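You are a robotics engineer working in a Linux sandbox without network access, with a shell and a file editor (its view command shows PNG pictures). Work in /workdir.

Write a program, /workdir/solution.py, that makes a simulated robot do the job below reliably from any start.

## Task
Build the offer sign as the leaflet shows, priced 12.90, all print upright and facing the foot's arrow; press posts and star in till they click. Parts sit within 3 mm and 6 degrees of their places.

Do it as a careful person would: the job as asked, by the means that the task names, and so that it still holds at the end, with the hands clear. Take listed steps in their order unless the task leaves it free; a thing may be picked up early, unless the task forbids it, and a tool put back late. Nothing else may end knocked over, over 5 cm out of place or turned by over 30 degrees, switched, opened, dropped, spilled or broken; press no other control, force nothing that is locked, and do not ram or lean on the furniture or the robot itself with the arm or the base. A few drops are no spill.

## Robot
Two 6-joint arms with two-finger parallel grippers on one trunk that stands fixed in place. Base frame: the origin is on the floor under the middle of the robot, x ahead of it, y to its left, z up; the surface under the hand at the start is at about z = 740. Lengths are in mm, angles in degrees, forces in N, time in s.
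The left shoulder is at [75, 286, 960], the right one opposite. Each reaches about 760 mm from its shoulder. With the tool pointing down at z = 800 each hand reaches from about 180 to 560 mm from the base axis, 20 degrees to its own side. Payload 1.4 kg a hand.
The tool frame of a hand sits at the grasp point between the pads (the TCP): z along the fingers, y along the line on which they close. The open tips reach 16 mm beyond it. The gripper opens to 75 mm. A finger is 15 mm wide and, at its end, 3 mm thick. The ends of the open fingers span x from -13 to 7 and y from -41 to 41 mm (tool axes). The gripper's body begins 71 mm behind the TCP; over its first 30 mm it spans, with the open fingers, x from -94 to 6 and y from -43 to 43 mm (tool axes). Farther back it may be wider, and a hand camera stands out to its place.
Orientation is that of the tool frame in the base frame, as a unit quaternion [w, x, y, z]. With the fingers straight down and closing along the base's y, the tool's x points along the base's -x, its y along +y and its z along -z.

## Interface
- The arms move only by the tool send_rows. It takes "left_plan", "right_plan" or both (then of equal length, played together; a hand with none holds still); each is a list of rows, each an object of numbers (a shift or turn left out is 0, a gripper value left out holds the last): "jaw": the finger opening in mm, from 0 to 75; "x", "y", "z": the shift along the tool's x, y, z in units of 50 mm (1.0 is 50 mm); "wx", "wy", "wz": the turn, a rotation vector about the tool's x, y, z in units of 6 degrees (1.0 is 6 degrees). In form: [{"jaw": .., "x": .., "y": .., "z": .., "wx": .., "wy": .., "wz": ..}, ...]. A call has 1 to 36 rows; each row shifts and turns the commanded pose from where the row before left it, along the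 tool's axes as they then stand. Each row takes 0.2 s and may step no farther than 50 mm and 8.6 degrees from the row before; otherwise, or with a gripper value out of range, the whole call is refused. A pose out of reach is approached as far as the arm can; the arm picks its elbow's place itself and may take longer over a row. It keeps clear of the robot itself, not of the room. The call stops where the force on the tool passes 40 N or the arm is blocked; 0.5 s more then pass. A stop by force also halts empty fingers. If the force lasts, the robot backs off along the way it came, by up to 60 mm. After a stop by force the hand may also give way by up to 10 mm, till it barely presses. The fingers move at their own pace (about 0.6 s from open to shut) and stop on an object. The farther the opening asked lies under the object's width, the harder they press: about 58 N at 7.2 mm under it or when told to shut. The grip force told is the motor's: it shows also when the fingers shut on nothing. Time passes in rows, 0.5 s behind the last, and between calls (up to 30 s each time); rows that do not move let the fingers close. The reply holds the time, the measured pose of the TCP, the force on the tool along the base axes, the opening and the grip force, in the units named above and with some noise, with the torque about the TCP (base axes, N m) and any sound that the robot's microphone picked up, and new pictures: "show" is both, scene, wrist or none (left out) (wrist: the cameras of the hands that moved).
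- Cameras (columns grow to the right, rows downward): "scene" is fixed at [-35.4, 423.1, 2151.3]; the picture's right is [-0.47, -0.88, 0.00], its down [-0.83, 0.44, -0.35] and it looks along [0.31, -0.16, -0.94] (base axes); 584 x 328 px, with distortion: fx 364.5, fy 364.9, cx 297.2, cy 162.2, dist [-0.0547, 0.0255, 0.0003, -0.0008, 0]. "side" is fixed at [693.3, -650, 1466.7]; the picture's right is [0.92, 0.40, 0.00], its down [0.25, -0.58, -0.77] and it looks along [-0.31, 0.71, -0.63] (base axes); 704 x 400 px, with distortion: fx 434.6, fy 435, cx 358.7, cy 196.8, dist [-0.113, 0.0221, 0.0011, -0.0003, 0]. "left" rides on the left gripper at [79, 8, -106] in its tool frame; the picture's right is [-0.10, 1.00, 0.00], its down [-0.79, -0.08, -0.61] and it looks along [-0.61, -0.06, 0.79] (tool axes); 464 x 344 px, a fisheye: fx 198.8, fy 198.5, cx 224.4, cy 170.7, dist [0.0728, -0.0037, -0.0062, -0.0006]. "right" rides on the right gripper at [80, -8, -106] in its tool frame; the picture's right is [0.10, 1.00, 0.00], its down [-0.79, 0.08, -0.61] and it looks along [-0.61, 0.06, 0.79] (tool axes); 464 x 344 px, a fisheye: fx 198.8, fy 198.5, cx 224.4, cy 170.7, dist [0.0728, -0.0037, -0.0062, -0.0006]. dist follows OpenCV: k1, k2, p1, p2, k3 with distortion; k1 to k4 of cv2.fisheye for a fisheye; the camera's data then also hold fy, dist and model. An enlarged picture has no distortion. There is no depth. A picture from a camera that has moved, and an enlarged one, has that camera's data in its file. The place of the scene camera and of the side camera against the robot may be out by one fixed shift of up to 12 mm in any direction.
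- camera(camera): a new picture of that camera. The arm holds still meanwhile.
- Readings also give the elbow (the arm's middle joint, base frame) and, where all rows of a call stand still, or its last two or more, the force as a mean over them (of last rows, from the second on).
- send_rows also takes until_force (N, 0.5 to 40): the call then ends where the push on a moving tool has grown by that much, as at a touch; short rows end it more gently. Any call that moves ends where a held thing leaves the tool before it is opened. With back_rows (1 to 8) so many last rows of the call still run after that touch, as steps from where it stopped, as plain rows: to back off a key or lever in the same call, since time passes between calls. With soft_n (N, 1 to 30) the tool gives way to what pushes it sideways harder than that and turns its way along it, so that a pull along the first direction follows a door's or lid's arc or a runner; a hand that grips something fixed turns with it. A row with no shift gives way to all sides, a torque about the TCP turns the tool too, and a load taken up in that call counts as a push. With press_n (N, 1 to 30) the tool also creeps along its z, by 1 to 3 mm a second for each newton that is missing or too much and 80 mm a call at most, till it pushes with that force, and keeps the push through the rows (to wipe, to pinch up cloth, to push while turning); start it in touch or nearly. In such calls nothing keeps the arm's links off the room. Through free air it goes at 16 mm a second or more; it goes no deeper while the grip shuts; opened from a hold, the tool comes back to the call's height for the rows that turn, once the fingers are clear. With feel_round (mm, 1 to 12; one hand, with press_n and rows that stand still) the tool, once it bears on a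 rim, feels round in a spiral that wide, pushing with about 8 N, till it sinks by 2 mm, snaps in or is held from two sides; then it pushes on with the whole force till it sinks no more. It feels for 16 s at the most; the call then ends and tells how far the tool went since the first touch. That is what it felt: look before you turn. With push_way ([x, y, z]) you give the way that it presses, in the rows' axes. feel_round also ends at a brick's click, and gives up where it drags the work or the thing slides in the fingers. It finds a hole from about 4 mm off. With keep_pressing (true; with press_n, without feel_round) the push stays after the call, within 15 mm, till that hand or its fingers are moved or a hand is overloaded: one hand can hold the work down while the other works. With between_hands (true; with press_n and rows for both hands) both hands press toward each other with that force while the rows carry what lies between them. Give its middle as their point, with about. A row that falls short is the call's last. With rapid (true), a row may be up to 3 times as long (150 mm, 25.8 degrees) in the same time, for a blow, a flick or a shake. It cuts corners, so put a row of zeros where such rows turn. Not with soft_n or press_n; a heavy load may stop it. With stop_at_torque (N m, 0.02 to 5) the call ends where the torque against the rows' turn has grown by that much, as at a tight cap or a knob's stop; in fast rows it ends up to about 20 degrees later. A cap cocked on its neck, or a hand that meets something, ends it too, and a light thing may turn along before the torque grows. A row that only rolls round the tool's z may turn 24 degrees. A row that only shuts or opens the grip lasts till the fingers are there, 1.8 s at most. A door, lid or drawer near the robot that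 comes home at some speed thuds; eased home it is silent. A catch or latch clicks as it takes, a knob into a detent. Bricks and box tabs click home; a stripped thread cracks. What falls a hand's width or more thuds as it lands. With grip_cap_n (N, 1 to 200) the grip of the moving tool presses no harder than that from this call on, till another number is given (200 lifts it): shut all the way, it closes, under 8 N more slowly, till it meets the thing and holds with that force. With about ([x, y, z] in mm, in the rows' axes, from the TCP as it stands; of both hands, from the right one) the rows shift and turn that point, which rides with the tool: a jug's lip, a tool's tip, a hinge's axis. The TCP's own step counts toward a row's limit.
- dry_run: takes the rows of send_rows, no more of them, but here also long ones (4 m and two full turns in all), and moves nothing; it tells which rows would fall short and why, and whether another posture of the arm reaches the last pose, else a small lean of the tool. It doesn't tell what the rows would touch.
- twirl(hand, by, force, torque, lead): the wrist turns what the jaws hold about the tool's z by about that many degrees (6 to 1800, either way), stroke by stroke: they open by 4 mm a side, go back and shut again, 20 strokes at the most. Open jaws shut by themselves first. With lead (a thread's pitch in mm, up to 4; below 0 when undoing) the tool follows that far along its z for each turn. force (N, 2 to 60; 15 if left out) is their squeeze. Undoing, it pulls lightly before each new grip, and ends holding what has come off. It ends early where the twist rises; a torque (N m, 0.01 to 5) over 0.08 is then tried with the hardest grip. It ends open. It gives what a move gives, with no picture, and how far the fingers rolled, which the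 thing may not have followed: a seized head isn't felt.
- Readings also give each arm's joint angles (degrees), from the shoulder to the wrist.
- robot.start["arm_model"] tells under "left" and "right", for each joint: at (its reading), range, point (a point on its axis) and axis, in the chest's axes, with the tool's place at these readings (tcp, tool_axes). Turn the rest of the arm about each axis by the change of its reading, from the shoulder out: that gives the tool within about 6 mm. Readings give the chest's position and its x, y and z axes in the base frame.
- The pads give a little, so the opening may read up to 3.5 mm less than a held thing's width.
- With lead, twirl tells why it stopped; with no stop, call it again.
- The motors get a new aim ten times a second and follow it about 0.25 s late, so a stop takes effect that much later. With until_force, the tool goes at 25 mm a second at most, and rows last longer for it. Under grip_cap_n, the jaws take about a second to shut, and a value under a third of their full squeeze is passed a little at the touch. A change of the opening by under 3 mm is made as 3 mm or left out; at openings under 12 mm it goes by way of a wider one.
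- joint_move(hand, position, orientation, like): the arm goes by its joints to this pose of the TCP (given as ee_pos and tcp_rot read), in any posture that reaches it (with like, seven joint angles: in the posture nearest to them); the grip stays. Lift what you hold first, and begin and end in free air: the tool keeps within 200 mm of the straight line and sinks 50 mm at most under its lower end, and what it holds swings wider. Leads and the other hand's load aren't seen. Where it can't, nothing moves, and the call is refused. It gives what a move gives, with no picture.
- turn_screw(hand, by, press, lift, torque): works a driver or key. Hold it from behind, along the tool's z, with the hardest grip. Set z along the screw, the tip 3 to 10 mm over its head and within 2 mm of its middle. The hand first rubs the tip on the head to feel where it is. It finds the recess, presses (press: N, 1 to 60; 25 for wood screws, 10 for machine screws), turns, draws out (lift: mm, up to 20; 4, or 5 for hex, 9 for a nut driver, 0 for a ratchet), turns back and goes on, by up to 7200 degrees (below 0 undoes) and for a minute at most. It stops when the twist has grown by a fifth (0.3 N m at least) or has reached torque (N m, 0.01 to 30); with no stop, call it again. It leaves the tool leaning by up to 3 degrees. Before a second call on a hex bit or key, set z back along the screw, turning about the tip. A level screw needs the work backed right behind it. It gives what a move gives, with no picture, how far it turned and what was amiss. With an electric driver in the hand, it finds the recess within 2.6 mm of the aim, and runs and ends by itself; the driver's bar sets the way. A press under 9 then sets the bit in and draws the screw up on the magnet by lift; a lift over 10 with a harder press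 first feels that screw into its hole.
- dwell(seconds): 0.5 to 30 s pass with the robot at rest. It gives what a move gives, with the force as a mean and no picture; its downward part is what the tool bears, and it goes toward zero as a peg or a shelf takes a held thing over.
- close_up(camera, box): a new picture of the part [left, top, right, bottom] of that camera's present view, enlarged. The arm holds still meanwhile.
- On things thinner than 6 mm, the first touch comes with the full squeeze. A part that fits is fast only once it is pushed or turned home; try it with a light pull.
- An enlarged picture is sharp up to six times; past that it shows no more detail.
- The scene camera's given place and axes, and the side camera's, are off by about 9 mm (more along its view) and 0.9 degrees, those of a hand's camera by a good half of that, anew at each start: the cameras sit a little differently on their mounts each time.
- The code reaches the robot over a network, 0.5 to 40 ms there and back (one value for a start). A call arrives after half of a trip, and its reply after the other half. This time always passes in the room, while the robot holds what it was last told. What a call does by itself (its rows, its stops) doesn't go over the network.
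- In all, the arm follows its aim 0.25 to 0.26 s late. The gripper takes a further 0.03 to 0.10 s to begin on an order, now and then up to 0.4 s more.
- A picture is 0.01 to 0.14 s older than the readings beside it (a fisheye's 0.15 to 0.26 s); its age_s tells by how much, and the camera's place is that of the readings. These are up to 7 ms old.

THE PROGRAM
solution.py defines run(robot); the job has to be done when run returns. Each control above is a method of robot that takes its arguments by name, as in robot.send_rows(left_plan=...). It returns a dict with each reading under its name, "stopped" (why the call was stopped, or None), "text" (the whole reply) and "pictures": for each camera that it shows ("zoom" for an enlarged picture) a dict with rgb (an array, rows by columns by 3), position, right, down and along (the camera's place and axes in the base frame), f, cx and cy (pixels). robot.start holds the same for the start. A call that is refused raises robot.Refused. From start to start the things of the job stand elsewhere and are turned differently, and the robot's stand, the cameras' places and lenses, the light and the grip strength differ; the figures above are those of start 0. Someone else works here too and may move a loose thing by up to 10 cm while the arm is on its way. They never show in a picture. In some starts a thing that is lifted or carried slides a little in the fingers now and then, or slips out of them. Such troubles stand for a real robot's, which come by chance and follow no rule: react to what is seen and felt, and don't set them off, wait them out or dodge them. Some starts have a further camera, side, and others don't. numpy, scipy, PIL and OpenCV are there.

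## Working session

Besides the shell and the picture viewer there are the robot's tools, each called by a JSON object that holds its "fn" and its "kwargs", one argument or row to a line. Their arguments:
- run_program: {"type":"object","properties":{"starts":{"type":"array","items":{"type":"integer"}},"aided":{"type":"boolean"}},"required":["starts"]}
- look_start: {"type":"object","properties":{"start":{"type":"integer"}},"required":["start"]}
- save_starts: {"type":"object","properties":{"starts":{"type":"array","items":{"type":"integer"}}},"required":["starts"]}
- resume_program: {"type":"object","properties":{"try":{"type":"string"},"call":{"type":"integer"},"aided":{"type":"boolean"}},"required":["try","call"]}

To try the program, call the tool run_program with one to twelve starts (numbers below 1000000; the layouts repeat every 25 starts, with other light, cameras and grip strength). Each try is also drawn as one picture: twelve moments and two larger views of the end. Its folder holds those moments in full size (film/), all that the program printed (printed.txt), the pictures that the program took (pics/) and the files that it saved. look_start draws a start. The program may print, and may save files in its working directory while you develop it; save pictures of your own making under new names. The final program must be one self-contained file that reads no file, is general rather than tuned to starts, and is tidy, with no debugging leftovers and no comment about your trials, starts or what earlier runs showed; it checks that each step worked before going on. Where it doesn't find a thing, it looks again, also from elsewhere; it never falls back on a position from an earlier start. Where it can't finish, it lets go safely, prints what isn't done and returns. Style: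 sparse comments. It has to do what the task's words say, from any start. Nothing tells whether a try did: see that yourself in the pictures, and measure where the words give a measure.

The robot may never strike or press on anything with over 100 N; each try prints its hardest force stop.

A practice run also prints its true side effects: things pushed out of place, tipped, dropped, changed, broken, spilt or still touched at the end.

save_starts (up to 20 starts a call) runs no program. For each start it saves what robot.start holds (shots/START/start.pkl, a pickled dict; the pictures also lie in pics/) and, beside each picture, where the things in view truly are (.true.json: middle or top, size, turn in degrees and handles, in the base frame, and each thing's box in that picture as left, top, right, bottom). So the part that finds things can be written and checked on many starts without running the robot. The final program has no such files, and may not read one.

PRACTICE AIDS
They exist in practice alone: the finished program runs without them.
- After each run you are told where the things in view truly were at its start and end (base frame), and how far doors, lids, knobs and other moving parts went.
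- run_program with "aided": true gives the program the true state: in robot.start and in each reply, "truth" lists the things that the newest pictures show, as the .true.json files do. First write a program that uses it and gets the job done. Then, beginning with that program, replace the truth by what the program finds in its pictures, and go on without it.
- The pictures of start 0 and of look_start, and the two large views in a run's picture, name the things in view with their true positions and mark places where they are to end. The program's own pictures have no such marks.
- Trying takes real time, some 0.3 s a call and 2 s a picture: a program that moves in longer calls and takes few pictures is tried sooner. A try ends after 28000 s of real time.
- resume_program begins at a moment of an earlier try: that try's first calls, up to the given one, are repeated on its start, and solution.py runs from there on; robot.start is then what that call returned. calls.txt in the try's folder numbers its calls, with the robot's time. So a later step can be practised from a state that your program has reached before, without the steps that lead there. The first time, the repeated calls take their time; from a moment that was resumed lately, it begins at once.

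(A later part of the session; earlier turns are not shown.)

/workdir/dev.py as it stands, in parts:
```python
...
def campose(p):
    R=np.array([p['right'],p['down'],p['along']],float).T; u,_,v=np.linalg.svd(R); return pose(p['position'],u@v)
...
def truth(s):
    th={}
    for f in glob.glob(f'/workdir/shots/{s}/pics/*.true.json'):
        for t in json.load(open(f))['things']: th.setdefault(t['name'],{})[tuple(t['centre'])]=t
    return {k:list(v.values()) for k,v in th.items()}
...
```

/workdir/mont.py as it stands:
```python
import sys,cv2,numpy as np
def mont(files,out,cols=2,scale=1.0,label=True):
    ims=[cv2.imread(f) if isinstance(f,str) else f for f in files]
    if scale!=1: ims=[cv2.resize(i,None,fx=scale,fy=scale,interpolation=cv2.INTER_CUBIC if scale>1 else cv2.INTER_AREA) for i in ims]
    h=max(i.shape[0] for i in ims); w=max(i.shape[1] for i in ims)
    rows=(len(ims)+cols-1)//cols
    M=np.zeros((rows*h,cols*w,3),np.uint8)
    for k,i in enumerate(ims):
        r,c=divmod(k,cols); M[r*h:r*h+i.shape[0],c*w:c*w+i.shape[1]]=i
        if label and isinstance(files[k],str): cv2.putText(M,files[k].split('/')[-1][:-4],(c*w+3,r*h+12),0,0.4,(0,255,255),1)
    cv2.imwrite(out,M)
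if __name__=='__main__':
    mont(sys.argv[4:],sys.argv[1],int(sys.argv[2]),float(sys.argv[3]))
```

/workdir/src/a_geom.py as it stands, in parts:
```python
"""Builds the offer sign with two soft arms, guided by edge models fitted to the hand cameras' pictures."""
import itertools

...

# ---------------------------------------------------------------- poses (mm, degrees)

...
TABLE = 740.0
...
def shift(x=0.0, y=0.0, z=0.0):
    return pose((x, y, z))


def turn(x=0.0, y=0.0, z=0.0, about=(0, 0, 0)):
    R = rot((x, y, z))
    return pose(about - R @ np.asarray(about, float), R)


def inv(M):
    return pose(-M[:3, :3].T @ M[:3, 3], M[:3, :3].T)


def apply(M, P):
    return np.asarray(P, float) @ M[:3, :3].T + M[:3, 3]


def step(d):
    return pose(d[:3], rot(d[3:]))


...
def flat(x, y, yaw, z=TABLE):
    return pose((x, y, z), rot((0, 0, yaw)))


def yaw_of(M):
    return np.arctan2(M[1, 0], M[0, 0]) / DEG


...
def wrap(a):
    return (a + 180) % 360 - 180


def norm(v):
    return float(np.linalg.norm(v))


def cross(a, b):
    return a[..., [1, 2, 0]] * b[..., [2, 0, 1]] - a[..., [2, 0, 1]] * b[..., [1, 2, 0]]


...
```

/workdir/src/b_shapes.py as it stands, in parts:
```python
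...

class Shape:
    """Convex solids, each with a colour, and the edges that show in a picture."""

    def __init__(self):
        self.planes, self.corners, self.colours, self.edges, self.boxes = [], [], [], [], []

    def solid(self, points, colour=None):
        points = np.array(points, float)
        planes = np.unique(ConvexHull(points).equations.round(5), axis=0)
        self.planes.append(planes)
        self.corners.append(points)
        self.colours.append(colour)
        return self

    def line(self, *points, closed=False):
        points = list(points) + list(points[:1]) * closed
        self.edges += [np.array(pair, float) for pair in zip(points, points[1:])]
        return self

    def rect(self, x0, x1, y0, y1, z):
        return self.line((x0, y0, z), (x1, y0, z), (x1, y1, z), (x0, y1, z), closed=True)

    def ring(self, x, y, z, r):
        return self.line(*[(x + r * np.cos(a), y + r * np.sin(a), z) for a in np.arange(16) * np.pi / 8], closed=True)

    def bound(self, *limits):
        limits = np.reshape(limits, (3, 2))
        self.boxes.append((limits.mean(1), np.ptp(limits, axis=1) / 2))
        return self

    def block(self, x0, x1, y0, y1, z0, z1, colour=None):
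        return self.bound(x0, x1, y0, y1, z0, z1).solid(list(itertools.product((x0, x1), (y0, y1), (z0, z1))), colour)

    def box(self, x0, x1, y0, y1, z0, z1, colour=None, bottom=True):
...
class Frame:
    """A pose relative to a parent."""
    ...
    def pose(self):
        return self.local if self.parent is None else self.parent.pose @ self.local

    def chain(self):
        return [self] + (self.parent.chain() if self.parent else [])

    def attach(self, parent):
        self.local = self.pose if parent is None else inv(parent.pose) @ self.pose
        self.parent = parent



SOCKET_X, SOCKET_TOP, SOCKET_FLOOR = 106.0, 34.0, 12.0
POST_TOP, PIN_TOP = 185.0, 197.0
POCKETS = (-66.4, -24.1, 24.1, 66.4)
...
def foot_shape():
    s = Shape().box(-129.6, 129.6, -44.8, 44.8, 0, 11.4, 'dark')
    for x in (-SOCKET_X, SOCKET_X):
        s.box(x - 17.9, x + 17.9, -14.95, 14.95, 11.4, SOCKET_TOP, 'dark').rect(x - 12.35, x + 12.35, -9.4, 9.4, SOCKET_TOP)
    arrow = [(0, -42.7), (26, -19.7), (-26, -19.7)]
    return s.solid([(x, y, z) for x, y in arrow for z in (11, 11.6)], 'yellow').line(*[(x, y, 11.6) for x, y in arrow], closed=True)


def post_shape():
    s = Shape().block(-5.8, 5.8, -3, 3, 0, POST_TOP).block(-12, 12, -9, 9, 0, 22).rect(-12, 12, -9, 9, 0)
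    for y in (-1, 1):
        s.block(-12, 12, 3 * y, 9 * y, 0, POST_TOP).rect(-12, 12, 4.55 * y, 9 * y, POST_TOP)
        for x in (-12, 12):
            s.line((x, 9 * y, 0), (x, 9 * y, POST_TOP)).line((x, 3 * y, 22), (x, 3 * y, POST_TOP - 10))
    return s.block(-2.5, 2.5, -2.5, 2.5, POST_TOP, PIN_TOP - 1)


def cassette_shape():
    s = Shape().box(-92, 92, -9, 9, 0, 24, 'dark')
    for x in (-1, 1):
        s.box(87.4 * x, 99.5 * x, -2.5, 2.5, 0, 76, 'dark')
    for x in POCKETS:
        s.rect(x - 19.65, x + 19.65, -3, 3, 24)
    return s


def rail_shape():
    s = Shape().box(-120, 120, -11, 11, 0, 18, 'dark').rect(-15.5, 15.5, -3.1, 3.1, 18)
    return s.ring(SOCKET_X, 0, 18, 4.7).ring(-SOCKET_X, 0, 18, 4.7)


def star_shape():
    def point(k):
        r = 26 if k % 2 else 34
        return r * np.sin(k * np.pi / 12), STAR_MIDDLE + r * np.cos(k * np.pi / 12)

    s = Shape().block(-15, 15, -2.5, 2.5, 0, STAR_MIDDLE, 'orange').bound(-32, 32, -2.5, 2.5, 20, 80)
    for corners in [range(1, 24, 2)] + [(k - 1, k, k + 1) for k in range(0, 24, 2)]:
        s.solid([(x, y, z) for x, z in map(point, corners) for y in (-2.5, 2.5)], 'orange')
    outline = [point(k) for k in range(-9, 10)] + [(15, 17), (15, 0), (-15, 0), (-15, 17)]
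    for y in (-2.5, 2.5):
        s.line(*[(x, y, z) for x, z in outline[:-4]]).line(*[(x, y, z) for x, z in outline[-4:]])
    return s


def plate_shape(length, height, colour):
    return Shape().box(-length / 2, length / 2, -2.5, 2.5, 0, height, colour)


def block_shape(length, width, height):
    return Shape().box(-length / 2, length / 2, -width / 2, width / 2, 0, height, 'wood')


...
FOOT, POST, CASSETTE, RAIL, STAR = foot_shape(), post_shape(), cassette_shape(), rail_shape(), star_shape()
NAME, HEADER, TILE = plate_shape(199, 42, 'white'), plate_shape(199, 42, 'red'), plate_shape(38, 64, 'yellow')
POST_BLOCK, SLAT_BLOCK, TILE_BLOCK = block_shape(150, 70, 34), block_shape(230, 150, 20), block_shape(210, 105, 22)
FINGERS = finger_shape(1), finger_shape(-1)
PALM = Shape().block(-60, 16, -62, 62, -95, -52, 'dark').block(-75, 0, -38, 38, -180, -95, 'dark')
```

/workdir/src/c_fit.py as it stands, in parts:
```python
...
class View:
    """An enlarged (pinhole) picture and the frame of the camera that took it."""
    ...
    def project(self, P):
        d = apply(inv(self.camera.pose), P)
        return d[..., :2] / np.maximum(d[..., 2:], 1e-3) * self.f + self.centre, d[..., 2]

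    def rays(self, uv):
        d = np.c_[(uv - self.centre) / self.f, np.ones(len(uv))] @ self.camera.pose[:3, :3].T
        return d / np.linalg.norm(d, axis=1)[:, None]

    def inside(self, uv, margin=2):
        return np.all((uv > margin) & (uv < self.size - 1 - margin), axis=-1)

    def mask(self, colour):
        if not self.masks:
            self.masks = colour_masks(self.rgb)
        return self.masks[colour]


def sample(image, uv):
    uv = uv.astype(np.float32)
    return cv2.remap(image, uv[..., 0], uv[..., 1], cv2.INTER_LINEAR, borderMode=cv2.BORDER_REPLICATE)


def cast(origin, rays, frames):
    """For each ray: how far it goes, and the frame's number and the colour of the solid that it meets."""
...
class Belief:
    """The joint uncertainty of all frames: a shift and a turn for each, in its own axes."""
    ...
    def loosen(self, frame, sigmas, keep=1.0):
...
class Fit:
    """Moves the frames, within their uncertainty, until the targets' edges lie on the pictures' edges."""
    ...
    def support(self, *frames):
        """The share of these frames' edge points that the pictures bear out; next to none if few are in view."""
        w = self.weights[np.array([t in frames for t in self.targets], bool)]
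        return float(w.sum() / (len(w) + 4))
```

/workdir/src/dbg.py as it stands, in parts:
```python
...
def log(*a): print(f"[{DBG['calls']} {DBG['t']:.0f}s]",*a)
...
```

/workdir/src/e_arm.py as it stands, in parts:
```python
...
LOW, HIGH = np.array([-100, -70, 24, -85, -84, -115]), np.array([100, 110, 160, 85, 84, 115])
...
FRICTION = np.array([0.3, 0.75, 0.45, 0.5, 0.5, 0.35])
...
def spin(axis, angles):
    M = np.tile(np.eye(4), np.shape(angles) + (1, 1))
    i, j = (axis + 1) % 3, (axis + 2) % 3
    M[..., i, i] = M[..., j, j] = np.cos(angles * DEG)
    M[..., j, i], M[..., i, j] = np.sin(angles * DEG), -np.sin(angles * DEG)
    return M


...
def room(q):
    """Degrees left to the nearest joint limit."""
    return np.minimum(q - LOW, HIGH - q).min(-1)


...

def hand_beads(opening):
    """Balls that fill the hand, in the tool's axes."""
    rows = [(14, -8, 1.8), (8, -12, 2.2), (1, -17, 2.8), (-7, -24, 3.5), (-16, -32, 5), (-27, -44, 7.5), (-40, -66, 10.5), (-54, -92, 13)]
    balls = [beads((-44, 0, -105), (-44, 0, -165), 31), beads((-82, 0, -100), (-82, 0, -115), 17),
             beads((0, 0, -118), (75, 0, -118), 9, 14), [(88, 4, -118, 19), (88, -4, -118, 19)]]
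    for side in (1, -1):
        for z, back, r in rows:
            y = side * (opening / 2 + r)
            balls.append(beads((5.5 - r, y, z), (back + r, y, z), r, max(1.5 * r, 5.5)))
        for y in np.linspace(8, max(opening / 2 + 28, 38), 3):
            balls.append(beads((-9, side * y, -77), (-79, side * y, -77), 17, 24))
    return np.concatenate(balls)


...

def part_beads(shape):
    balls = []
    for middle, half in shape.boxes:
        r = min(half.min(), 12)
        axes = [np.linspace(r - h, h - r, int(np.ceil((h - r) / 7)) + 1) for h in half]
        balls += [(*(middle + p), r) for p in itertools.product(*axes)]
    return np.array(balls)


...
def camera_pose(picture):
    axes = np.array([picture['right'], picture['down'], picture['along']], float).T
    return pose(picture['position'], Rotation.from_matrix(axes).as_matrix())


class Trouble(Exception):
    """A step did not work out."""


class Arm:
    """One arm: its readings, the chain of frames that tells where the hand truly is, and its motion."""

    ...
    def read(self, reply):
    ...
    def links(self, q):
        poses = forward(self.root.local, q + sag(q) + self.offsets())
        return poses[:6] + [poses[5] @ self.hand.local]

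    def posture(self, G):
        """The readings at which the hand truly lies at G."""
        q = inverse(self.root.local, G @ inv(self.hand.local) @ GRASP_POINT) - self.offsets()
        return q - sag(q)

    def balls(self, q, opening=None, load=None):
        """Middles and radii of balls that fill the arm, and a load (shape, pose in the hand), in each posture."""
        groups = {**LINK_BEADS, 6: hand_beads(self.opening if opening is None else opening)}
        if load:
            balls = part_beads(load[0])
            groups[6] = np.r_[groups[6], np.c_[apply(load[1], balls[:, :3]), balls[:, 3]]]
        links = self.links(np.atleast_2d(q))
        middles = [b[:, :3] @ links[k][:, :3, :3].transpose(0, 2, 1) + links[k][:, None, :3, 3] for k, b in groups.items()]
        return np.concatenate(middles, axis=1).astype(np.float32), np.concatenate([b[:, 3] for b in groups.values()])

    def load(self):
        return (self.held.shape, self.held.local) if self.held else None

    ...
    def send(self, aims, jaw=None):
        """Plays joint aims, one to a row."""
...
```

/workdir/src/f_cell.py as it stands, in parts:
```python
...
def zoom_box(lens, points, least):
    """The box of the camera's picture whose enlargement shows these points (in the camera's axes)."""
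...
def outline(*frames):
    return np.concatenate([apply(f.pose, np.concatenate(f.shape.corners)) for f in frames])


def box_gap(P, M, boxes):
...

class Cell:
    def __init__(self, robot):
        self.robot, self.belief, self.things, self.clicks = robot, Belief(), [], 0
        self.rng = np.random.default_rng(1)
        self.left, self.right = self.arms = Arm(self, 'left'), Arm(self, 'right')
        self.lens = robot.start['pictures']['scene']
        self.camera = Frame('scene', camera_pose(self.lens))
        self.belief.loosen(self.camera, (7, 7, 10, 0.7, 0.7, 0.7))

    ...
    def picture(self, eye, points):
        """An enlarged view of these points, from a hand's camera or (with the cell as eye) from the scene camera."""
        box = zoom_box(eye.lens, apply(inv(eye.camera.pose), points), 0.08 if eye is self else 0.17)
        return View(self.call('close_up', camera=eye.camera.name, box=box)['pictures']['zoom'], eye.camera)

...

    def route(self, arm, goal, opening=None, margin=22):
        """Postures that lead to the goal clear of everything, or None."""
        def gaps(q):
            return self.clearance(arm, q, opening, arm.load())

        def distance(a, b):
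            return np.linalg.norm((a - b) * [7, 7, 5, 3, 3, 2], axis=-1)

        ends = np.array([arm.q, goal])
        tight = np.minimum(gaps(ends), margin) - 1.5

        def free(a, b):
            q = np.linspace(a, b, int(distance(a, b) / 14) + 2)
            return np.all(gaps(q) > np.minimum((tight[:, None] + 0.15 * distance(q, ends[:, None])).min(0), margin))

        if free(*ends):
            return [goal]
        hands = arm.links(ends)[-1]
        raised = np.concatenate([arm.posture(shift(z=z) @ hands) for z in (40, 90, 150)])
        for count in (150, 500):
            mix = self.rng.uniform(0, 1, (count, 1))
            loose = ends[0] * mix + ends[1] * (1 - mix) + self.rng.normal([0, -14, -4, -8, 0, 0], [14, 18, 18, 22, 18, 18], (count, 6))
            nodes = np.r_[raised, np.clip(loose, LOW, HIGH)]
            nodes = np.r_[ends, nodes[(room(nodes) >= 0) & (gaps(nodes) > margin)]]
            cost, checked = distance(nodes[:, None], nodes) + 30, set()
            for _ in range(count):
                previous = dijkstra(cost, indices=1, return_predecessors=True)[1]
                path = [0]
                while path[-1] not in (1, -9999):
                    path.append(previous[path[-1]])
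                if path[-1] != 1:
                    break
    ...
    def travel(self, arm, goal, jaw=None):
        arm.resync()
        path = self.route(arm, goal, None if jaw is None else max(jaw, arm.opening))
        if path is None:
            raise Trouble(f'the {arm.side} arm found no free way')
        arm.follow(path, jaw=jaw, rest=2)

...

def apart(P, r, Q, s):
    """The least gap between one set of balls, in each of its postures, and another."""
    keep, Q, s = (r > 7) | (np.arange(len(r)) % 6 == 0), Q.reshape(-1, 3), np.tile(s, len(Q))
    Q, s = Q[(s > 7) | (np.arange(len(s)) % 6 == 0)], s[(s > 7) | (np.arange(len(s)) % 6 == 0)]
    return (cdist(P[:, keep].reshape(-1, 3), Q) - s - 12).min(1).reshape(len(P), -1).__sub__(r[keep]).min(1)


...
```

```bash
cd /workdir; python3 - <<'EOF'
s=open('src/b_shapes.py').read()
s=s.replace('''    """Convex solids, each with a colour, and the edges that show in a picture."""

    def __init__(self):
        self.planes, self.corners, self.colours, self.edges, self.boxes = [], [], [], [], []
''','''    """Convex solids with their colours, edges to fit, boxes to keep clear of, and coloured spots to search for."""

    def __init__(self):
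        self.planes, self.corners, self.colours, self.edges, self.boxes, self.spots = [], [], [], [], [], []
''')
s=s.replace('''    def block(self, x0,''','''    def spot(self, colour, xs, ys, zs):
        self.spots += [(colour, p) for p in itertools.product(xs, ys, zs)]
        return self

    def rim(self, x, y, z):
        self.spot('table', span(x - 10, int(x / 16)), (-y, y), [z])
        return self.spot('table', (-x, x), span(y - 14, 2 + int(y / 20)), [z])

    def block(self, x0,''')
s=s.replace('''class Shape:''','''def span(half, count):
    return np.linspace(-half, half, count)


class Shape:''')
s=s.replace("        self.parent = parent\n\n\n\n","        self.parent = parent\n\n\n")
s=s.replace('''    arrow = [(0, -42.7)''','''    s.spot('dark', span(120, 8), (-35, 0, 35), [10]).spot('yellow', (-7, 7), (-25, -30), [10]).rim(142, 57, 10)
    arrow = [(0, -42.7)''')
s=s.replace('''    for x in POCKETS:
        s.rect(x - 19.65, x + 19.65, -3, 3, 24)
    return s
''','''    for x in POCKETS:
        s.rect(x - 19.65, x + 19.65, -3, 3, 24)
    return s.spot('dark', span(90, 10), [0], [20]).spot('dark', (-93, 93), [0], (40, 50, 70)).rim(114, 23, 10)
''')
s=s.replace('''    return s.ring(SOCKET_X, 0, 18, 4.7)''','''    s.spot('dark', span(114, 12), (-5, 5), [10]).rim(132, 22, 10)
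    return s.ring(SOCKET_X, 0, 18, 4.7)''')
s=s.replace('''        s.line(*[(x, y, z) for x, z in outline[:-4]]).line(*[(x, y, z) for x, z in outline[-4:]])
    return s
''','''        s.line(*[(x, y, z) for x, z in outline[:-4]]).line(*[(x, y, z) for x, z in outline[-4:]])
    return s.spot('orange', (-20, 0, 20), [0], (32, 62))
''')
s=s.replace('''    return Shape().box(-length / 2, length / 2, -2.5, 2.5, 0, height, colour)
''','''    s = Shape().box(-length / 2, length / 2, -2.5, 2.5, 0, height, colour)
    return s if colour == 'white' else s.spot(colour, span(length / 2 - 8, 2 + length // 30), [0], [height - 10])
''')
s=s.replace('''    return Shape().box(-length / 2, length / 2, -width / 2, width / 2, 0, height, 'wood')
''','''    s = Shape().box(-length / 2, length / 2, -width / 2, width / 2, 0, height, 'wood')
    s.spot('wood', span(length / 2 - 8, 7), span(width / 2 - 8, 4), [height])
    return s.rim(length / 2 + 14, width / 2 + 14, 10)


def leaflet_shape():
    face = [(-210, 0, 0), (210, 0, 0), (210, 148, 257), (-210, 148, 257)]
    s = Shape().solid(face + [(x, y + 1, z) for x, y, z in face], 'white').line(*face, closed=True)
    for z in range(0, 257, 32):
        s.bound(-210, 210, 0.577 * z, 260, 0, min(z + 32, 257))
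    for z in (10, 100, 180, 240):
        s.spot('white', (-200, 200) if z > 10 else span(200, 8), [0.577 * z], [z])
    s.spot('dark', (60, 100, 150, 180), [23], [40]).spot('table', span(200, 9), [-15], [0])
    return s.spot('table', (-225, 225), (0, 30), [0])
''')
s=s.replace("FINGERS = finger","LEAFLET = leaflet_shape()\nFINGERS = finger")
open('src/b_shapes.py','w').write(s)
EOF
cat > src/d_find.py <<'EOF'
# ---------------------------------------------------------------- finding things on the table

CELL = 4.0
GRID = np.stack(np.meshgrid(np.arange(0, 1100, CELL), np.arange(-720, 840, CELL), indexing='ij'), axis=-1)
RIM = 65


class Plan:
    """Pictures redrawn as maps of the table: at a given height, from -1 (not that colour) to 1, or 0 if unseen."""

    def __init__(self, views, hands):
        self.views, self.layers, self.clear = views, {}, []
        for view in views:
            uv = np.stack(np.meshgrid(*[np.arange(0, n, 4) for n in view.size]), axis=-1)
            free = np.isinf(cast(view.camera.pose[:3, 3], view.rays(uv.reshape(-1, 2)), hands)[0])
            free = cv2.erode(free.reshape(uv.shape[:2]).astype(np.float32), np.ones((5, 5)))
            self.clear.append(cv2.resize(free, tuple(view.size.tolist())))

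    def layer(self, colour, height):
        if (colour, height) not in self.layers:
            total, seen = 0, 0
            for view, clear in zip(self.views, self.clear):
                uv, depth = view.project(np.dstack([GRID, np.full(GRID.shape[:2], TABLE + height)]))
                uv = np.clip(uv, -9, 999)
                weight = (view.inside(uv) & (depth > 20)) * sample(clear, uv)
                total, seen = total + weight * (2 * sample(view.mask(colour), uv) - 1), seen + weight
            self.layers[colour, height] = cv2.GaussianBlur((total / np.maximum(seen, 1)).astype(np.float32), (0, 0), 0.7)
        return self.layers[colour, height]

    def candidates(self, family, count, within=None):
        """The best poses for a thing and the parts that stand in it, with their scores."""
        spots = [(colour, apply(inv(family[0].pose) @ f.pose, p)) for f in family for colour, p in f.shape.spots]
        colours = [colour for colour, _ in spots]
        weights = np.array([colours.count(c) ** -0.5 for c in colours])
        layers = [self.layer(c, round(p[2] / 10) * 10) * np.float32(w) for (c, p), w in zip(spots, weights / weights.sum())]
        places, yaws = GRID[RIM // 2:-RIM // 2, RIM // 2:-RIM // 2], np.arange(0, 360, 4)
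        rows, columns = places.shape[:2]
        layers, scores = [np.pad(layer, RIM) for layer in layers], np.zeros((len(yaws), rows, columns), np.float32)
        for score, yaw in zip(scores, yaws):
            offsets = np.rint(apply(turn(z=yaw), [p for _, p in spots])[:, :2] / CELL).astype(int) + RIM + RIM // 2
            for layer, (i, j) in zip(layers, offsets):
                score += layer[i:i + rows, j:j + columns]
        if within:
            scores[:, np.linalg.norm(places - family[0].pose[:2, 3], axis=2) > within] = -1
        found = []
        for _ in range(count):
            k, i, j = np.unravel_index(scores.argmax(), scores.shape)
            found.append((float(scores[k, i, j]), flat(*places[i, j], yaws[k])))
            scores[np.abs(wrap(yaws - yaws[k])) < 40, max(i - 15, 0):i + 15, max(j - 15, 0):j + 15] = -1
        return found

    def rated(self, family, within=None):
        """Candidates, each fitted to the pictures' edges and rated by colours and edges together."""
        thing, before, rated = family[0], family[0].local, []
        found = self.candidates(family, 4, within)
        for score, thing.local in found:
            if score > max(found[0][0] - 0.4, 0.1):
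                belief = Belief()
                belief.loosen(thing, (5, 5, 0, 0, 0, 2.5))
                fit = Fit(belief, [(view, family) for view in self.views], family, 150)
                rated.append((score + fit.support(*family), thing.local))
        thing.local = before
        return sorted(rated, key=lambda pair: -pair[0])
EOF
cat > t.py <<'EOF'
from dev import *
from dev import truth
def things():
    N=lambda n,sh,M=None,p=None:Frame(n,np.eye(4) if M is None else M,sh,p)
    pb,tb,sb=N('post block',POST_BLOCK),N('tile block',TILE_BLOCK),N('slat block',SLAT_BLOCK)
    return [[N('sign foot',FOOT)],[N('top rail',RAIL)],[N('price cassette',CASSETTE)],[pb]+[N('p',POST,shift(x,0,8),pb) for x in(-40,40)],
     [tb]+[N('t',TILE,shift(x,y,8),tb) for y in(-32,32) for x in(-70,0,70)],[sb,N('n',NAME,shift(0,0,8),sb),N('h',HEADER,shift(0,55,8),sb),N('s',STAR,shift(0,-55,8),sb)],[N('leaflet',LEAFLET)]]
def TT(s):
    T=truth(s%25); a,b=T['sign post'][:2]; T['post block']=[dict(centre=(np.array(a['centre'])+b['centre'])/2,yaw=a['yaw'])]
    a,b=T['figure nine tile'][0],T['figure seven tile'][0]; T['tile block']=[dict(centre=(np.array(a['centre'])+b['centre'])/2,yaw=a['yaw'])]; T['slat block']=T['name slat']; T['leaflet']=[dict(centre=(0,0),yaw=0)]
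    return {k:flat(*v[0]['centre'][:2],v[0]['yaw']) for k,v in T.items()}
if __name__=='__main__':
  for s in map(int,sys.argv[1:]):
    D=pickle.load(open(f'runs/015_start{s}/d.pkl','rb')); cam=Frame('c',campose(D['pics'][1]['pic'])); t=time.time()
    plan=Plan([View(p['pic'],cam) for p in D['pics'][1:4]],[]); T=TT(s); print('start',s)
    for fam in things():
        M=T[fam[0].name]; print('  %-14s'%fam[0].name,' | '.join('%.2f %4.0f %4.0f %4.0f'%(r,*(G[:2,3]-M[:2,3]),wrap(yaw_of(G)-yaw_of(M))) for r,G in plan.rated(fam)))
    print(time.time()-t)
EOF
cp t.py lay.py; python3 t.py 1 3 8 12
```

```text
start 1
  sign foot      1.61    3    9    1 | 1.29    3    9 -179
  top rail       1.78    6    8    0 | 1.78    6    8 -180 | 1.20   54  298   27 | 1.19   54  298 -153
  price cassette 1.36  -35 -285  -27 | 1.36  -35 -285  153 | 1.34    2    2  179 | 1.34    2    2   -1
  post block     1.40    0   15   -0 | 1.40    0   15  180 | 0.78 -218  697  141 | 0.78 -218  697  -39
  tile block     1.42    4   14 -180 | 1.42    4   14    0
  slat block     1.28    0    4    1
  leaflet        1.62  704  350  -82 | 0.96  692  432  -82 | 0.96  712  292  -82
1.8338897228240967
start 3
  sign foot      1.55    7  -32   -1 | 1.21    7  -32  179
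  top rail       1.71    8  -39    0 | 1.71    8  -39 -180 | 1.35 -260  542   30 | 1.33 -260  543 -150
  price cassette 1.75    3  -27    0 | 1.75    3  -27 -180 | 1.12  269 -577  151 | 1.12  269 -577  -29
  post block     0.99 -218  757  118 | 0.99 -218  757  -62 | 0.92 -165  607  -62 | 0.92 -165  607  118
  tile block     1.28    2  -39   -0 | 1.28    2  -39  180 | 0.67  -12   28  180 | 0.67  -12   28   -0
  slat block     1.45    4  -28   -0
  leaflet        1.21  752  307  -82 | 0.86  738  405  -82 | 0.73  763  224  -82
1.9573991298675537
start 8
  sign foot      1.59   -7    8    0 | 1.24   -8    9 -179
  top rail       1.77  -13    6    1 | 1.77  -13    6 -179 | 1.14   54    3   -4 | 1.14   54    4  176
  price cassette 1.61  -13    8    1 | 1.61  -13    8 -179 | 1.21  -75   -8 -176 | 1.20  -75   -8    4
  post block     1.32   -2    4 -179 | 1.32   -2    4    1 | 0.87 -130  715   99 | 0.87 -130  715  -81
  tile block     1.58   -4    2    1 | 1.58   -4    2 -179
  slat block     1.44  -12    9    1
  leaflet        1.22  650  319  -83 | 0.85  626  440  -81 | 0.84  658  230  -81 | 0.47  663  657    4
2.0672240257263184
start 12
  sign foot      1.65   22    2    1 | 1.28   22    2 -179
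  top rail       1.67   19    1 -179 | 1.66   19    1    1 | 1.11   -6  284  -88 | 1.11   -6  284   92
  price cassette 1.41   18   -0    1 | 1.41   18   -0 -179 | 1.35   56 -281  -92 | 1.35   56 -281   88
  post block     0.97  -67  751   69 | 0.97  -67  751 -111 | 0.95  -52  593   69 | 0.95  -52  593 -111
  tile block     1.52   20   -3    1 | 1.52   20   -3 -179
  slat block     1.41   17    3    1 | 0.91   17    3 -179
  leaflet        1.34  673  373  -88 | 0.87  919  376   91 | 0.69  678  304  -89
1.8563439846038818
```

```bash
cd /workdir; cat > t2.py <<'EOF'
from lay import *
rows=[]
for s in (3,12,1,7,5,10,11,8):
    D=pickle.load(open(f'runs/015_start{s}/d.pkl','rb')); cam=Frame('c',campose(D['pics'][1]['pic'])); T=TT(s)
    v=View(D['pics'][1]['pic'],cam); plan=Plan([v],[]); fam=things()[4]; fam[0].local=T['tile block']; r=plan.rated(fam,80); d=r[0][1][:3,3]-T['tile block'][:3,3]
    uv=v.project(apply(shift(*d)@T['post block'],[(0,0,34)]))[0][0]; x,y=uv.astype(int)
    crop=lambda im:cv2.resize(cv2.getRectSubPix(im,(130,130),(float(x),float(y))),(200,200))
    m=np.dstack([v.mask(c) for c in('table','white','wood')]); rows.append(np.vstack([crop(v.rgb[:,:,::-1].copy()),crop((m*255).astype(np.uint8))]))
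    sm=np.log(cv2.GaussianBlur(v.rgb.astype(np.float32),(0,0),.8)+10); a,b=sm[...,0]-sm[...,1],sm[...,2]-sm[...,1]; teal=v.mask('table')>.9
    P=v.project(apply(shift(*d)@T['post block'],[(65,25,34),(0,-25,34),(-65,-25,34)]))[0].astype(int)
    print(s,np.median(a[teal]).round(2),np.median(b[teal]).round(2),a[P[:,1],P[:,0]]-np.median(a[teal])-.22,b[P[:,1],P[:,0]]-np.median(b[teal])+.02,np.median(v.rgb[teal],axis=0))
cv2.imwrite('v/a.png',np.hstack(rows))
EOF
python3 t2.py
```

```text
3 -0.17 -0.04 [0.19 0.24 0.24] [-0.28 -0.36 -0.36] [75. 91. 87.]
12 -0.27 0.01 [0.24 0.02 0.23] [-0.37 -0.11 -0.32] [ 87. 117. 118.]
1 -0.21 -0.01 [0.19 0.2  0.18] [-0.31 -0.29 -0.28] [ 89. 112. 111.]
7 -0.25 -0.06 [0.16 0.22 0.22] [-0.23 -0.27 -0.27] [74. 98. 91.]
5 -0.29 0.05 [0.21 0.24 0.26] [-0.29 -0.34 -0.34] [ 84. 116. 121.]
10 -0.2 0.0 [0.22 0.17 0.18] [-0.32 -0.26 -0.25] [79. 99. 99.]
11 -0.17 -0.02 [0.18 0.22 0.18] [-0.25 -0.32 -0.23] [ 83. 101.  98.]
8 -0.26 -0.0 [0.2  0.23 0.23] [-0.32 -0.32 -0.3 ] [69. 92. 91.]
```

View /workdir/v/a.png

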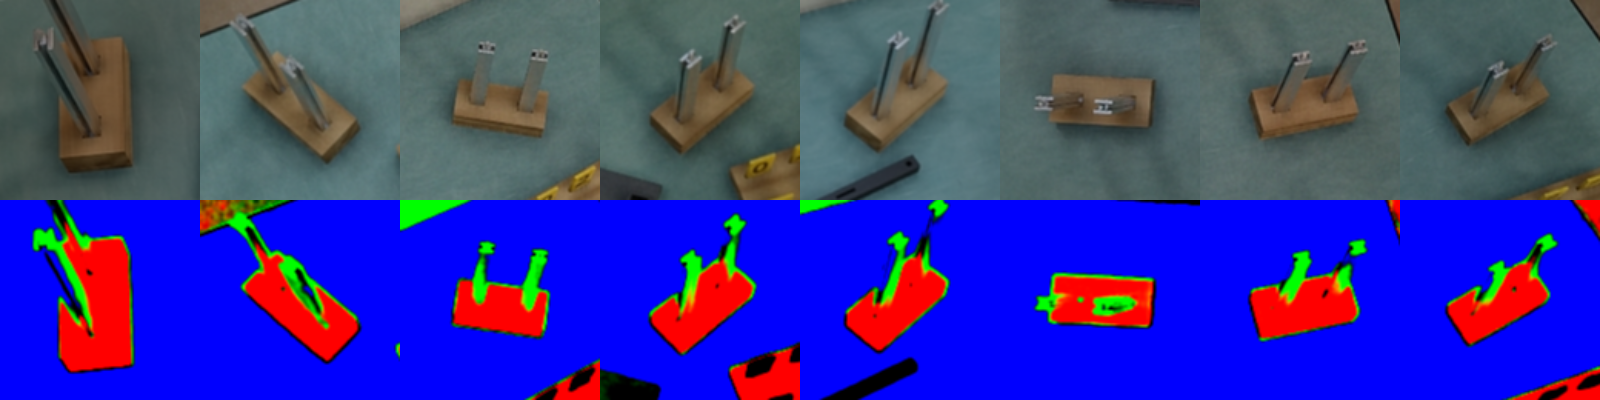

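```bash
cd /workdir; python3 - <<'EOF'
s=open('src/d_find.py').read()
s=s.replace('''    def candidates(self''','''    def table(self):
        """The outline of as much of the table as is in view."""
        teal = cv2.erode((self.layer('table', 0) > 0.5).astype(np.uint8), np.ones((3, 3)))
        count, labels, stats, _ = cv2.connectedComponentsWithStats(teal)
        areas = stats[1:, cv2.CC_STAT_AREA]
        if count < 2 or areas.max() < 400:
            raise Trouble('the table is not in view')
        hull = ConvexHull(GRID[np.isin(labels, 1 + np.flatnonzero(areas > 0.2 * areas.max()))]).equations
        return hull - [0, 0, CELL]

    def candidates(self''')
s=s.replace('''        if within:
''','''        scores[:, inset(self.table(), places) < 5] = -1
        if within:
''')
s=s.replace('''class Plan:''','''def inset(outline, P):
    """How far inside a convex outline points lie."""
    return -(P[..., :2] @ outline[:, :2].T + outline[:, 2]).max(-1)


class Plan:''')
s+='''

DIGITS = {'0': '01110 11011 11011 11011 11011 11011 01110', '1': '00110 01110 00110 00110 00110 00110 00110'}
'''
s=s[:s.index('\n\nDIGITS')]
open('src/d_find.py','w').write(s)
s=open('src/b_shapes.py').read()
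s=s.replace("    return s.block(-2.5, 2.5, -2.5, 2.5, POST_TOP, PIN_TOP - 1)","    return s.block(-2.5, 2.5, -2.5, 2.5, POST_TOP, PIN_TOP - 1).spot('white', [0], (-6, 6), [182])")
open('src/b_shapes.py','w').write(s)
s=open('src/e_arm.py').read()
s=s.replace('''class Trouble(Exception):
    """A step did not work out."""


''','')
open('src/e_arm.py','w').write(s)
s=open('src/a_geom.py').read()
s=s.replace('''# ---------------------------------------------------------------- poses''','''
class Trouble(Exception):
    """A step did not work out."""


# ---------------------------------------------------------------- poses''')
s=s.replace('''def inv(M):
    return pose(-M[:3, :3].T @ M[:3, 3], M[:3, :3].T)''','''def inv(M):
    return pose(-M[:3, :3].T @ M[:3, 3], M[:3, :3].T)


def many(make, *values):
    return np.array([make(*v) for v in itertools.product(*values)])


def spread(poses, P):
    """The points in each of the poses."""
    return P[:, :3] @ np.swapaxes(poses[..., :3, :3], -1, -2) + poses[..., None, :3, 3]''')
open('src/a_geom.py','w').write(s)
EOF
python3 t.py 1 3 5 7 8 10 11 12 | awk '{ if ($1=="start") print; else print substr($0,1,85) }' | grep -v "tile block\|slat block\|foot\|top rail"
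cat > t2.py <<'EOF'
from lay import *
rows=[]
for s in (3,8,12,1):
    D=pickle.load(open(f'runs/015_start{s}/d.pkl','rb')); p=D['pics'][10]['pic']; v=View(p,Frame('c',campose(p))); T=TT(s)
    fam=things()[4]; fam[0].local=T['tile block']; b=Belief(); b.loosen(v.camera,(12,12,12,3,3,3)); F=Fit(b,[(v,fam)],fam,1500); print(F.support(*fam))
    x,z=np.meshgrid(np.arange(-19,19,.33),np.arange(64,0,-.33))
    rows.append(np.hstack([sample(v.rgb,v.project(apply(t.pose,np.dstack([x,0*x-2.5,z])))[0])[:,:,::-1] for t in fam[1:]]))
cv2.imwrite('v/a.png',np.vstack([np.hstack(rows[:2]),np.hstack(rows[2:])]))
EOF
python3 t2.py
```

```text
start 1
  price cassette 1.36  -35 -285  -27 | 1.36  -35 -285  153 | 1.34    2    2  179 | 1.
  post block     1.41    0   15  178 | 1.41    0   15   -2 | 0.66 -218  697  141 | 0.
  leaflet        1.62  704  350  -82 | 0.96  692  432  -82 | 0.96  712  292  -82
2.0250868797302246
start 3
  price cassette 1.75    3  -27    0 | 1.75    3  -27 -180 | 1.12  269 -577  151 | 1.
  post block     1.23    9  -46   -1 | 1.23    9  -46  179 | 0.76 -165  607  -62 | 0.
  leaflet        1.21  752  307  -82 | 0.86  738  405  -82 | 0.73  763  224  -82
1.8803648948669434
start 5
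  price cassette 1.71  -10   13 -179 | 1.70  -10   13    1 | 1.05  310 -383   16 | 1.
  post block     1.25    2    3    0 | 1.25    2    3 -180 | 0.67 -257  469  146 | 0.
  leaflet        1.43  660  374  -97 | 0.96  669  443  -97 | 0.84  650  294  -97 | 0.
1.8822088241577148
start 7
  price cassette 1.36  -13    9   -3 | 1.36  -13   10  177 | 1.29  -59 -235  -12 | 1.
  post block     1.41  -19    8   -1 | 1.41  -19    8  179 | 0.60  -72  449 -128 | 0.
  leaflet        1.49  692  377  -85 | 0.89  699  303  -85 | 0.88  687  440  -85 | 0.
2.1945149898529053
start 8
  price cassette 1.61  -13    8    1 | 1.61  -13    8 -179 | 1.21  -75   -8 -176 | 1.
  post block     1.34   -2    4    1 | 1.34   -2    4 -179 | 0.68 -110  558  -83 | 0.
  leaflet        1.22  650  319  -83 | 0.85  626  440  -81 | 0.84  658  230  -81 | 0.
2.1501522064208984
start 10
  price cassette 1.56    6   10    0 | 1.56    6   10 -180 | 1.17  227 -425  168 | 1.
  post block     1.42    5   10 -180 | 1.41    5   10    0 | 0.64 -235  666  100 | 0.
  leaflet        1.34  680  365  -88 | 0.86  683  445  -89 | 0.51  516  659   -0 | 0.
1.950129747390747
start 11
  price cassette 1.53  -10  -26  177 | 1.53  -10  -26   -3 | 1.18  291 -193 -175 | 1.
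  post block     1.46  -22  -33   -1 | 1.46  -22  -33  179 | 0.72 -187  564  -92 | 0.
  leaflet        1.69  688  360  -87 | 0.93  684  440  -87
2.1404497623443604
start 12
  price cassette 1.41   18   -0    1 | 1.41   18   -0 -179 | 1.35   56 -281  -92 | 1.
  post block     1.26   21   -1    0 | 1.25   21   -1 -180 | 0.74  -67  751   69 | 0.
  leaflet        1.34  673  373  -88 | 0.87  919  376   91 | 0.69  678  304  -89
2.2068240642547607
0.7125393412481429
0.7870089298895988
0.7254089784558585
0.6930249748612526
```

View /workdir/v/a.png

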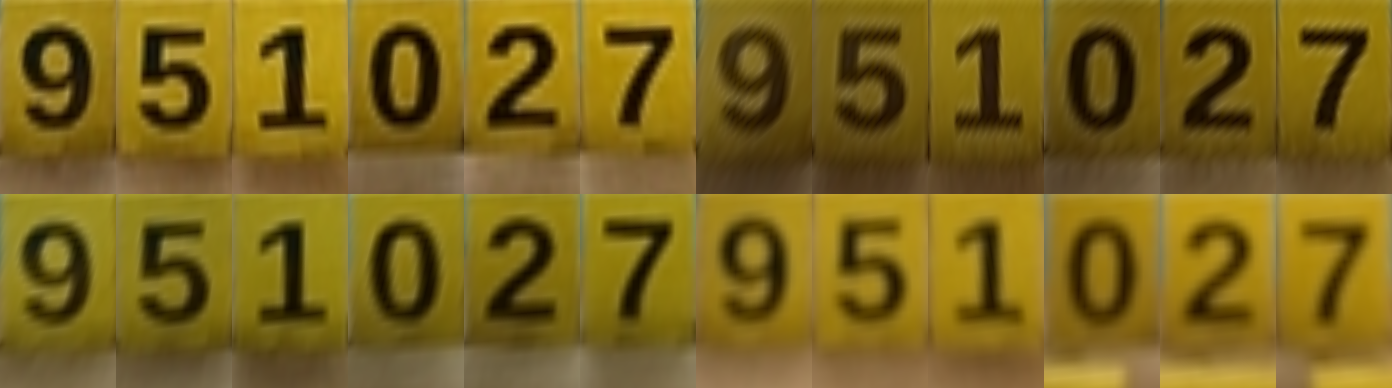

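```bash
cd /workdir; cat > t2.py <<'EOF'
from lay import *
acc=[]
for s in (3,8,12,1,5,7,10,11):
    D=pickle.load(open(f'runs/015_start{s}/d.pkl','rb')); p=D['pics'][10]['pic']; v=View(p,Frame('c',campose(p))); T=TT(s)
    fam=things()[4]; fam[0].local=T['tile block']; b=Belief(); b.loosen(v.camera,(12,12,12,3,3,3)); F=Fit(b,[(v,fam)],fam,1500)
    x,z=np.meshgrid(np.arange(-13.5,14,1),np.arange(55.5,20,-1))
    P=[cv2.resize(sample(v.tone[...,0],v.project(apply(t.pose,np.dstack([x,0*x-2.5,z])))[0]),(7,9),interpolation=cv2.INTER_AREA) for t in fam[1:]]
    acc.append([(p.max()-p)/np.ptp(p) for p in P])
acc=np.array(acc); m=acc.mean(0)>.48
for d,t in zip('951027',m): print(f"'{d}': '"+' '.join(''.join('.#'[int(k)] for k in r) for r in t)+"',")
print(np.array([[np.corrcoef(a.ravel(),t.ravel())[0,1] for t in m] for a in acc[1]]))
EOF
python3 t2.py
```

```text
'9': '....... .##.##. .#..##. .#..##. .##.##. ....##. ....##. .#####. ..###..',
'5': '....... .##.... .##.... .##.#.. .##.##. .....#. ....##. .#####. ..###..',
'1': '...#... ..###.. ...##.. ...##.. ...##.. ...##.. ...##.. ..####. .#####.',
'0': '...#... .##.##. .##.##. .#...#. .#...#. .#..##. .##.##. .#####. ..###..',
'2': '...#... .##.##. ....##. ....##. ...##.. ..##... .###... .#####. .#####.',
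'7': '....... ...###. ....##. ....#.. ...##.. ...#... ..##... ..##... ..#....',
[[ 0.77  0.64  0.28  0.67  0.43  0.16]
 [ 0.66  0.82  0.23  0.61  0.22 -0.05]
 [ 0.19  0.19  0.88  0.11  0.48  0.46]
 [ 0.7   0.59  0.02  0.82  0.26  0.03]
 [ 0.43  0.19  0.39  0.43  0.86  0.57]
 [ 0.21 -0.04  0.49  0.13  0.68  0.86]]
```

```bash
cd /workdir; cat >> t2.py <<'EOF'
m=acc.mean(0); m=np.rint(9*(m-m.min((1,2),keepdims=True))/np.ptp(m,axis=(1,2),keepdims=True)).astype(int)
out='FIGURES = {'+',\n           '.join(f"'{d}': '"+' '.join(''.join(map(str,r)) for r in t)+"'" for d,t in sorted(zip('951027',m),key=lambda p:p[0]))+'}'
C=np.array([[[np.corrcoef(a.ravel(),t.ravel())[0,1] for t in m] for a in A] for A in acc]); print(C[:,range(6),range(6)].min(0)); print((C-2*np.eye(6)).max((0,2)))
s=open('src/d_find.py').read().rstrip('\n')
s=s.replace('''    def candidates(self, family, count, within=None):
        """The best poses for a thing and the parts that stand in it, with their scores."""''','''    def candidates(self, family, others, within):
        """The best poses, clear of other things, for a thing and the parts that stand in it; with their scores."""''')
s=s.replace('''        if within:
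''','''        for other in others:
            scores[:, np.all(np.abs(apply(inv(other.pose), np.dstack([places, np.full((rows, columns), TABLE)]))
                                    - other.shape.boxes[0][0])[..., :2] < other.shape.boxes[0][1][:2] + 6, axis=2)] = -1
        if within:
''')
s=s.replace('range(count):\n            k, i, j','range(4):\n            k, i, j')
s=s[:s.index('    def rated(')]+'''    def find(self, family, others, within=None):
        """The candidate that colours and fitted edges bear out best, or None."""
        thing, before, best = family[0], family[0].local, (0.9, None)
        found = self.candidates(family, others, within)
        for score, thing.local in found:
            if score > max(found[0][0] - 0.4, 0.25):
                belief = Belief()
                belief.loosen(thing, (5, 5, 0, 0, 0, 2.5))
                rating = score + Fit(belief, [(view, family) for view in self.views], family, 150).support(*family)
                if rating > best[0]:
                    best = rating, thing.local
        thing.local = before
        return best[1]


# how dark a tile is, on a grid of 4 mm from its top left
'''+out+'''


def read_figure(view, face):
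    """The figure printed on a tile at this pose, or None."""
    x, z = np.meshgrid(np.arange(-15.5, 16), np.arange(57.5, 18, -1))
    dark = -sample(view.tone[..., 0], view.project(apply(face, np.dstack([x, 0 * x - 2.5, z])))[0])
    patches = [dark[i:i + 36, j:j + 28].reshape(9, 4, 7, 4).mean((1, 3)).ravel() for i in range(5) for j in range(5)]
    glyphs = [[int(c) for c in glyph.replace(' ', '')] for glyph in FIGURES.values()]
    match = np.corrcoef(glyphs, patches)[:len(glyphs), len(glyphs):].max(1)
    return list(FIGURES)[match.argmax()] if match.max() > 0.85 and np.ptp(dark) > 15 else None
'''
open('src/d_find.py','w').write(s); print(out)
EOF
python3 t2.py | tail -8
python3 - <<'EOF'
s=open('/workdir/src/f_cell.py').read()
i=s.index('class Cell:'); j=s.index('    def route(self')
s=s[:i]+'''def gaps(P, r, things, reach=60):
    """For each set of balls, the room between them and the table and things; the larger balls get a wider berth."""
    points = P.reshape(-1, 3).astype(np.float32)
    gap = points[:, 2] - TABLE
    for thing in things:
        corners = outline(thing)
        near = np.flatnonzero(np.all((points > corners.min(0) - reach - 50) & (points < corners.max(0) + reach + 50), axis=1))
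        if len(near):
            gap[near] = np.minimum(gap[near], box_gap(points[near], thing.pose, thing.shape.boxes))
    return np.minimum((gap.reshape(P.shape[:-1]) - np.where(r > 12.5, r * 1.2, r)).min(-1), reach)


def hand_gaps(poses, opening, things, least=0):
    balls = hand_beads(opening)
    balls = balls[balls[:, 3] > least]
    return gaps(spread(poses, balls), balls[:, 3], things, 15)


def apart(P, r, Q, s):
    """For each set of balls, the least gap to any of the other sets."""
    mine, theirs = [(radii > 7) | (np.arange(len(radii)) % 6 == 0) for radii in (r, s)]
    between = cdist(P[:, mine].reshape(-1, 3), Q[:, theirs].reshape(-1, 3)) - np.tile(s[theirs], len(Q))
    return (between.min(1).reshape(len(P), -1) - r[mine]).min(1) - 12


STAND = Frame('stand', np.eye(4), Shape().block(-130, 110, -400, 400, 600, 895).block(-200, 0, -70, 70, 895, 1800))
PARK = np.array([75, -35, 125, 70, 0, 0])


class Cell:
    """The robot and what is known to stand round it."""

    def __init__(self, robot):
        self.robot, self.belief, self.things, self.clicks = robot, Belief(), [], 0
        self.rng = np.random.default_rng(1)
        self.left, self.right = self.arms = Arm(self, 'left'), Arm(self, 'right')
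        self.lens = robot.start['pictures']['scene']
        self.camera = Frame('scene', camera_pose(self.lens))
        self.belief.loosen(self.camera, (9, 9, 12, 0.9, 0.9, 0.9))

    def call(self, name, **arguments):
        reply = getattr(self.robot, name)(**arguments)
        if 'left_ee_pos' in reply:
            for arm in self.arms:
                arm.read(reply)
        self.clicks += 'click' in reply['text'].lower()
        return reply

    def other(self, arm):
        return self.left if arm is self.right else self.right

    def hands(self):
        return [f for arm in self.arms for f in (arm.hand, *arm.fingers)]

    def family(self, thing):
        return [thing] + [t for t in self.things if thing in t.chain()[1:]]

    def without(self, *things):
        return [t for t in self.things if t not in things]

    def picture(self, eye, points):
        """An enlarged view of these points, from a hand's camera or (with the cell as eye) from the scene camera."""
        box = zoom_box(eye.lens, apply(inv(eye.camera.pose), points), 0.08 if eye is self else 0.17)
        return View(self.call('close_up', camera=eye.camera.name, box=box)['pictures']['zoom'], eye.camera)

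    def fit(self, jobs, tries=500):
        return Fit(self.belief, jobs, self.things + self.hands(), tries)

    def clearance(self, arm, q, opening=None, load=None, things=None, alone=False):
        """For each posture, the room round the arm and its load."""
        P, r = arm.balls(q, opening, load)
        gap = gaps(P, r, (self.without(arm.held) if things is None else things) + [STAND])
        other = self.other(arm)
        return gap if alone else np.minimum(gap, apart(P, r, *other.balls(other.q)))

'''+s[j:]
s=s[:s.rindex('def apart(')].rstrip('\n')+'\n'
s=s.replace('''        def gaps(q):
            return self.clearance''','''        def space(q):
            return self.clearance''').replace('np.minimum(gaps(ends)','np.minimum(space(ends)').replace('np.all(gaps(q) >','np.all(space(q) >').replace('(gaps(nodes) > margin)','(space(nodes) > margin)')
s=s.replace("for z in (40, 90, 150)])","for z in (30, 60, 100, 150)])")
s=s.replace("nodes = np.r_[raised, np.clip(loose, LOW, HIGH)]\n            nodes = np.r_[ends, nodes[(room(nodes) >= 0) & (space(nodes) > margin)]]",
 "loose = np.clip(loose, LOW, HIGH)\n            nodes = np.r_[ends, raised[room(raised) > -1], loose[space(loose) > margin]]")
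s+='''
    def settle(self, arm, G, tolerance=1.0, point=(0, 0, 0), tries=8):
        """Nudges the joints until a point of the hand lies where it does at G; tells how far off it stays."""
        for attempt in range(tries + 1):
            miss = norm((apply(G, point) - apply(arm.hand.pose, point)) * [1, 1, 0.6])
            change = arm.posture(G) - arm.q
            if (miss < tolerance and np.abs(change[3:]).max() < 1.0) or attempt == tries:
                return miss
            lead = arm.lead()
            slack = np.sign(change) * np.clip(0.7 * FRICTION - np.sign(change) * (lead - arm.bias), 0, 1.2 * FRICTION)
            arm.send([arm.q + lead + 0.7 * change + slack * (np.abs(change) > 0.2)])

    def park(self, arm):
        goal = PARK * [1 if arm is self.left else -1, 1, 1, 1, 1, 1]
        if np.abs(arm.q - goal).max() > 5:
            self.travel(arm, goal)

    def viewpoints(self, arm, points, ways, busy=None):
        """Postures, the best first, in which the camera sees the points from about one of these directions.

        busy: postures that the other arm is going to take."""
        middle, count = (points.max(0) + points.min(0)) / 2, 4000
        ways = np.array(ways) / np.linalg.norm(ways, axis=1)[:, None]
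        d = ways[self.rng.integers(len(ways), size=count)] + self.rng.normal(0, 0.45, (count, 3))
        d /= np.linalg.norm(d, axis=1)[:, None]
        stretch = self.rng.uniform(1, 2.2, count)
        side = cross(d, self.rng.normal(size=(count, 3)))
        side /= np.linalg.norm(side, axis=1)[:, None]
        C = np.tile(np.eye(4), (count, 1, 1))
        C[:, :3] = np.dstack([side, cross(side, d), -d, middle + d * stretch[:, None] * max(140, 0.7 * norm(np.ptp(points, axis=0)))])
        q = arm.posture(C @ spin(0, self.rng.uniform(-36, -18, count)) @ inv(arm.camera.local))
        merit = (d @ ways.T).max(1) - 0.2 * stretch - 0.001 * np.abs(q - arm.q).sum(1) / 2
        order = [k for k in np.argsort(-merit) if room(q[k]) > 3 and d[k, 2] > 0.1][:120]
        if not order:
            return []
        other = self.other(arm)
        Q, s = other.balls(other.q if busy is None else np.vstack([other.q, busy]))
        safe = (self.clearance(arm, q[order], load=arm.load(), alone=True) > 30) & (apart(*arm.balls(q[order]), Q, s) > 30)
        for k in np.array(order)[safe]:
            eye = C[k, :3, 3]
            length = np.linalg.norm(points - eye, axis=1)
            depth = cast(eye, (points - eye) / length[:, None], self.things + [other.hand, *other.fingers])[0]
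            blocked = (cdist(np.linspace(eye, middle, 12), Q[0][s > 16]) - s[s > 16]).min() < 5
            merit[k] -= 0.7 * np.mean(depth < length - 25) + blocked
        return list(q[sorted(np.array(order)[safe], key=lambda k: -merit[k])])

    def face(self, arm, points, ways, busy=None):
        """Takes the arm to a viewpoint, if it finds one."""
        for q in self.viewpoints(arm, points, ways, busy)[:3]:
            if self.route(arm, q):
                self.travel(arm, q)
                return True
        return False
'''
open('/workdir/src/f_cell.py','w').write(s)
s=open('/workdir/src/e_arm.py').read()
s=s.replace("middles = [b[:, :3] @ links[k][:, :3, :3].transpose(0, 2, 1) + links[k][:, None, :3, 3] for k, b in groups.items()]","middles = [spread(links[k], balls) for k, balls in groups.items()]")
s=s.replace("def hand_beads(opening):","@functools.lru_cache(64)\ndef hand_beads(opening):").replace("def part_beads(shape):","@functools.cache\ndef part_beads(shape):")
open('/workdir/src/e_arm.py','w').write(s)
s=open('/workdir/src/a_geom.py').read().replace("import itertools","import functools\nimport itertools\nfrom typing import NamedTuple")
open('/workdir/src/a_geom.py','w').write(s)
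EOF
```

```text
[0.63 0.8  0.96 0.94 0.95 0.96]
[0.87 0.77 0.55 0.87 0.7  0.73]
FIGURES = {'0': '0144420 1574651 2851572 3931483 4831493 3841593 3753782 3676862 3456632',
           '1': '0135300 1359500 1339500 1119500 1118511 1129611 1239621 2459753 3556553',
           '2': '0244420 1664661 1431592 1112771 1126841 1377411 2795322 4996653 4666553',
           '5': '0343330 1763320 1852210 2864531 2653572 1321493 2432593 2665772 2456642',
           '7': '1444441 1444781 0112760 0004820 0027510 1149300 1178110 1286111 2254211',
           '9': '0244420 1774651 3831572 3731593 2654793 1344693 1443782 2666952 3466633'}
```

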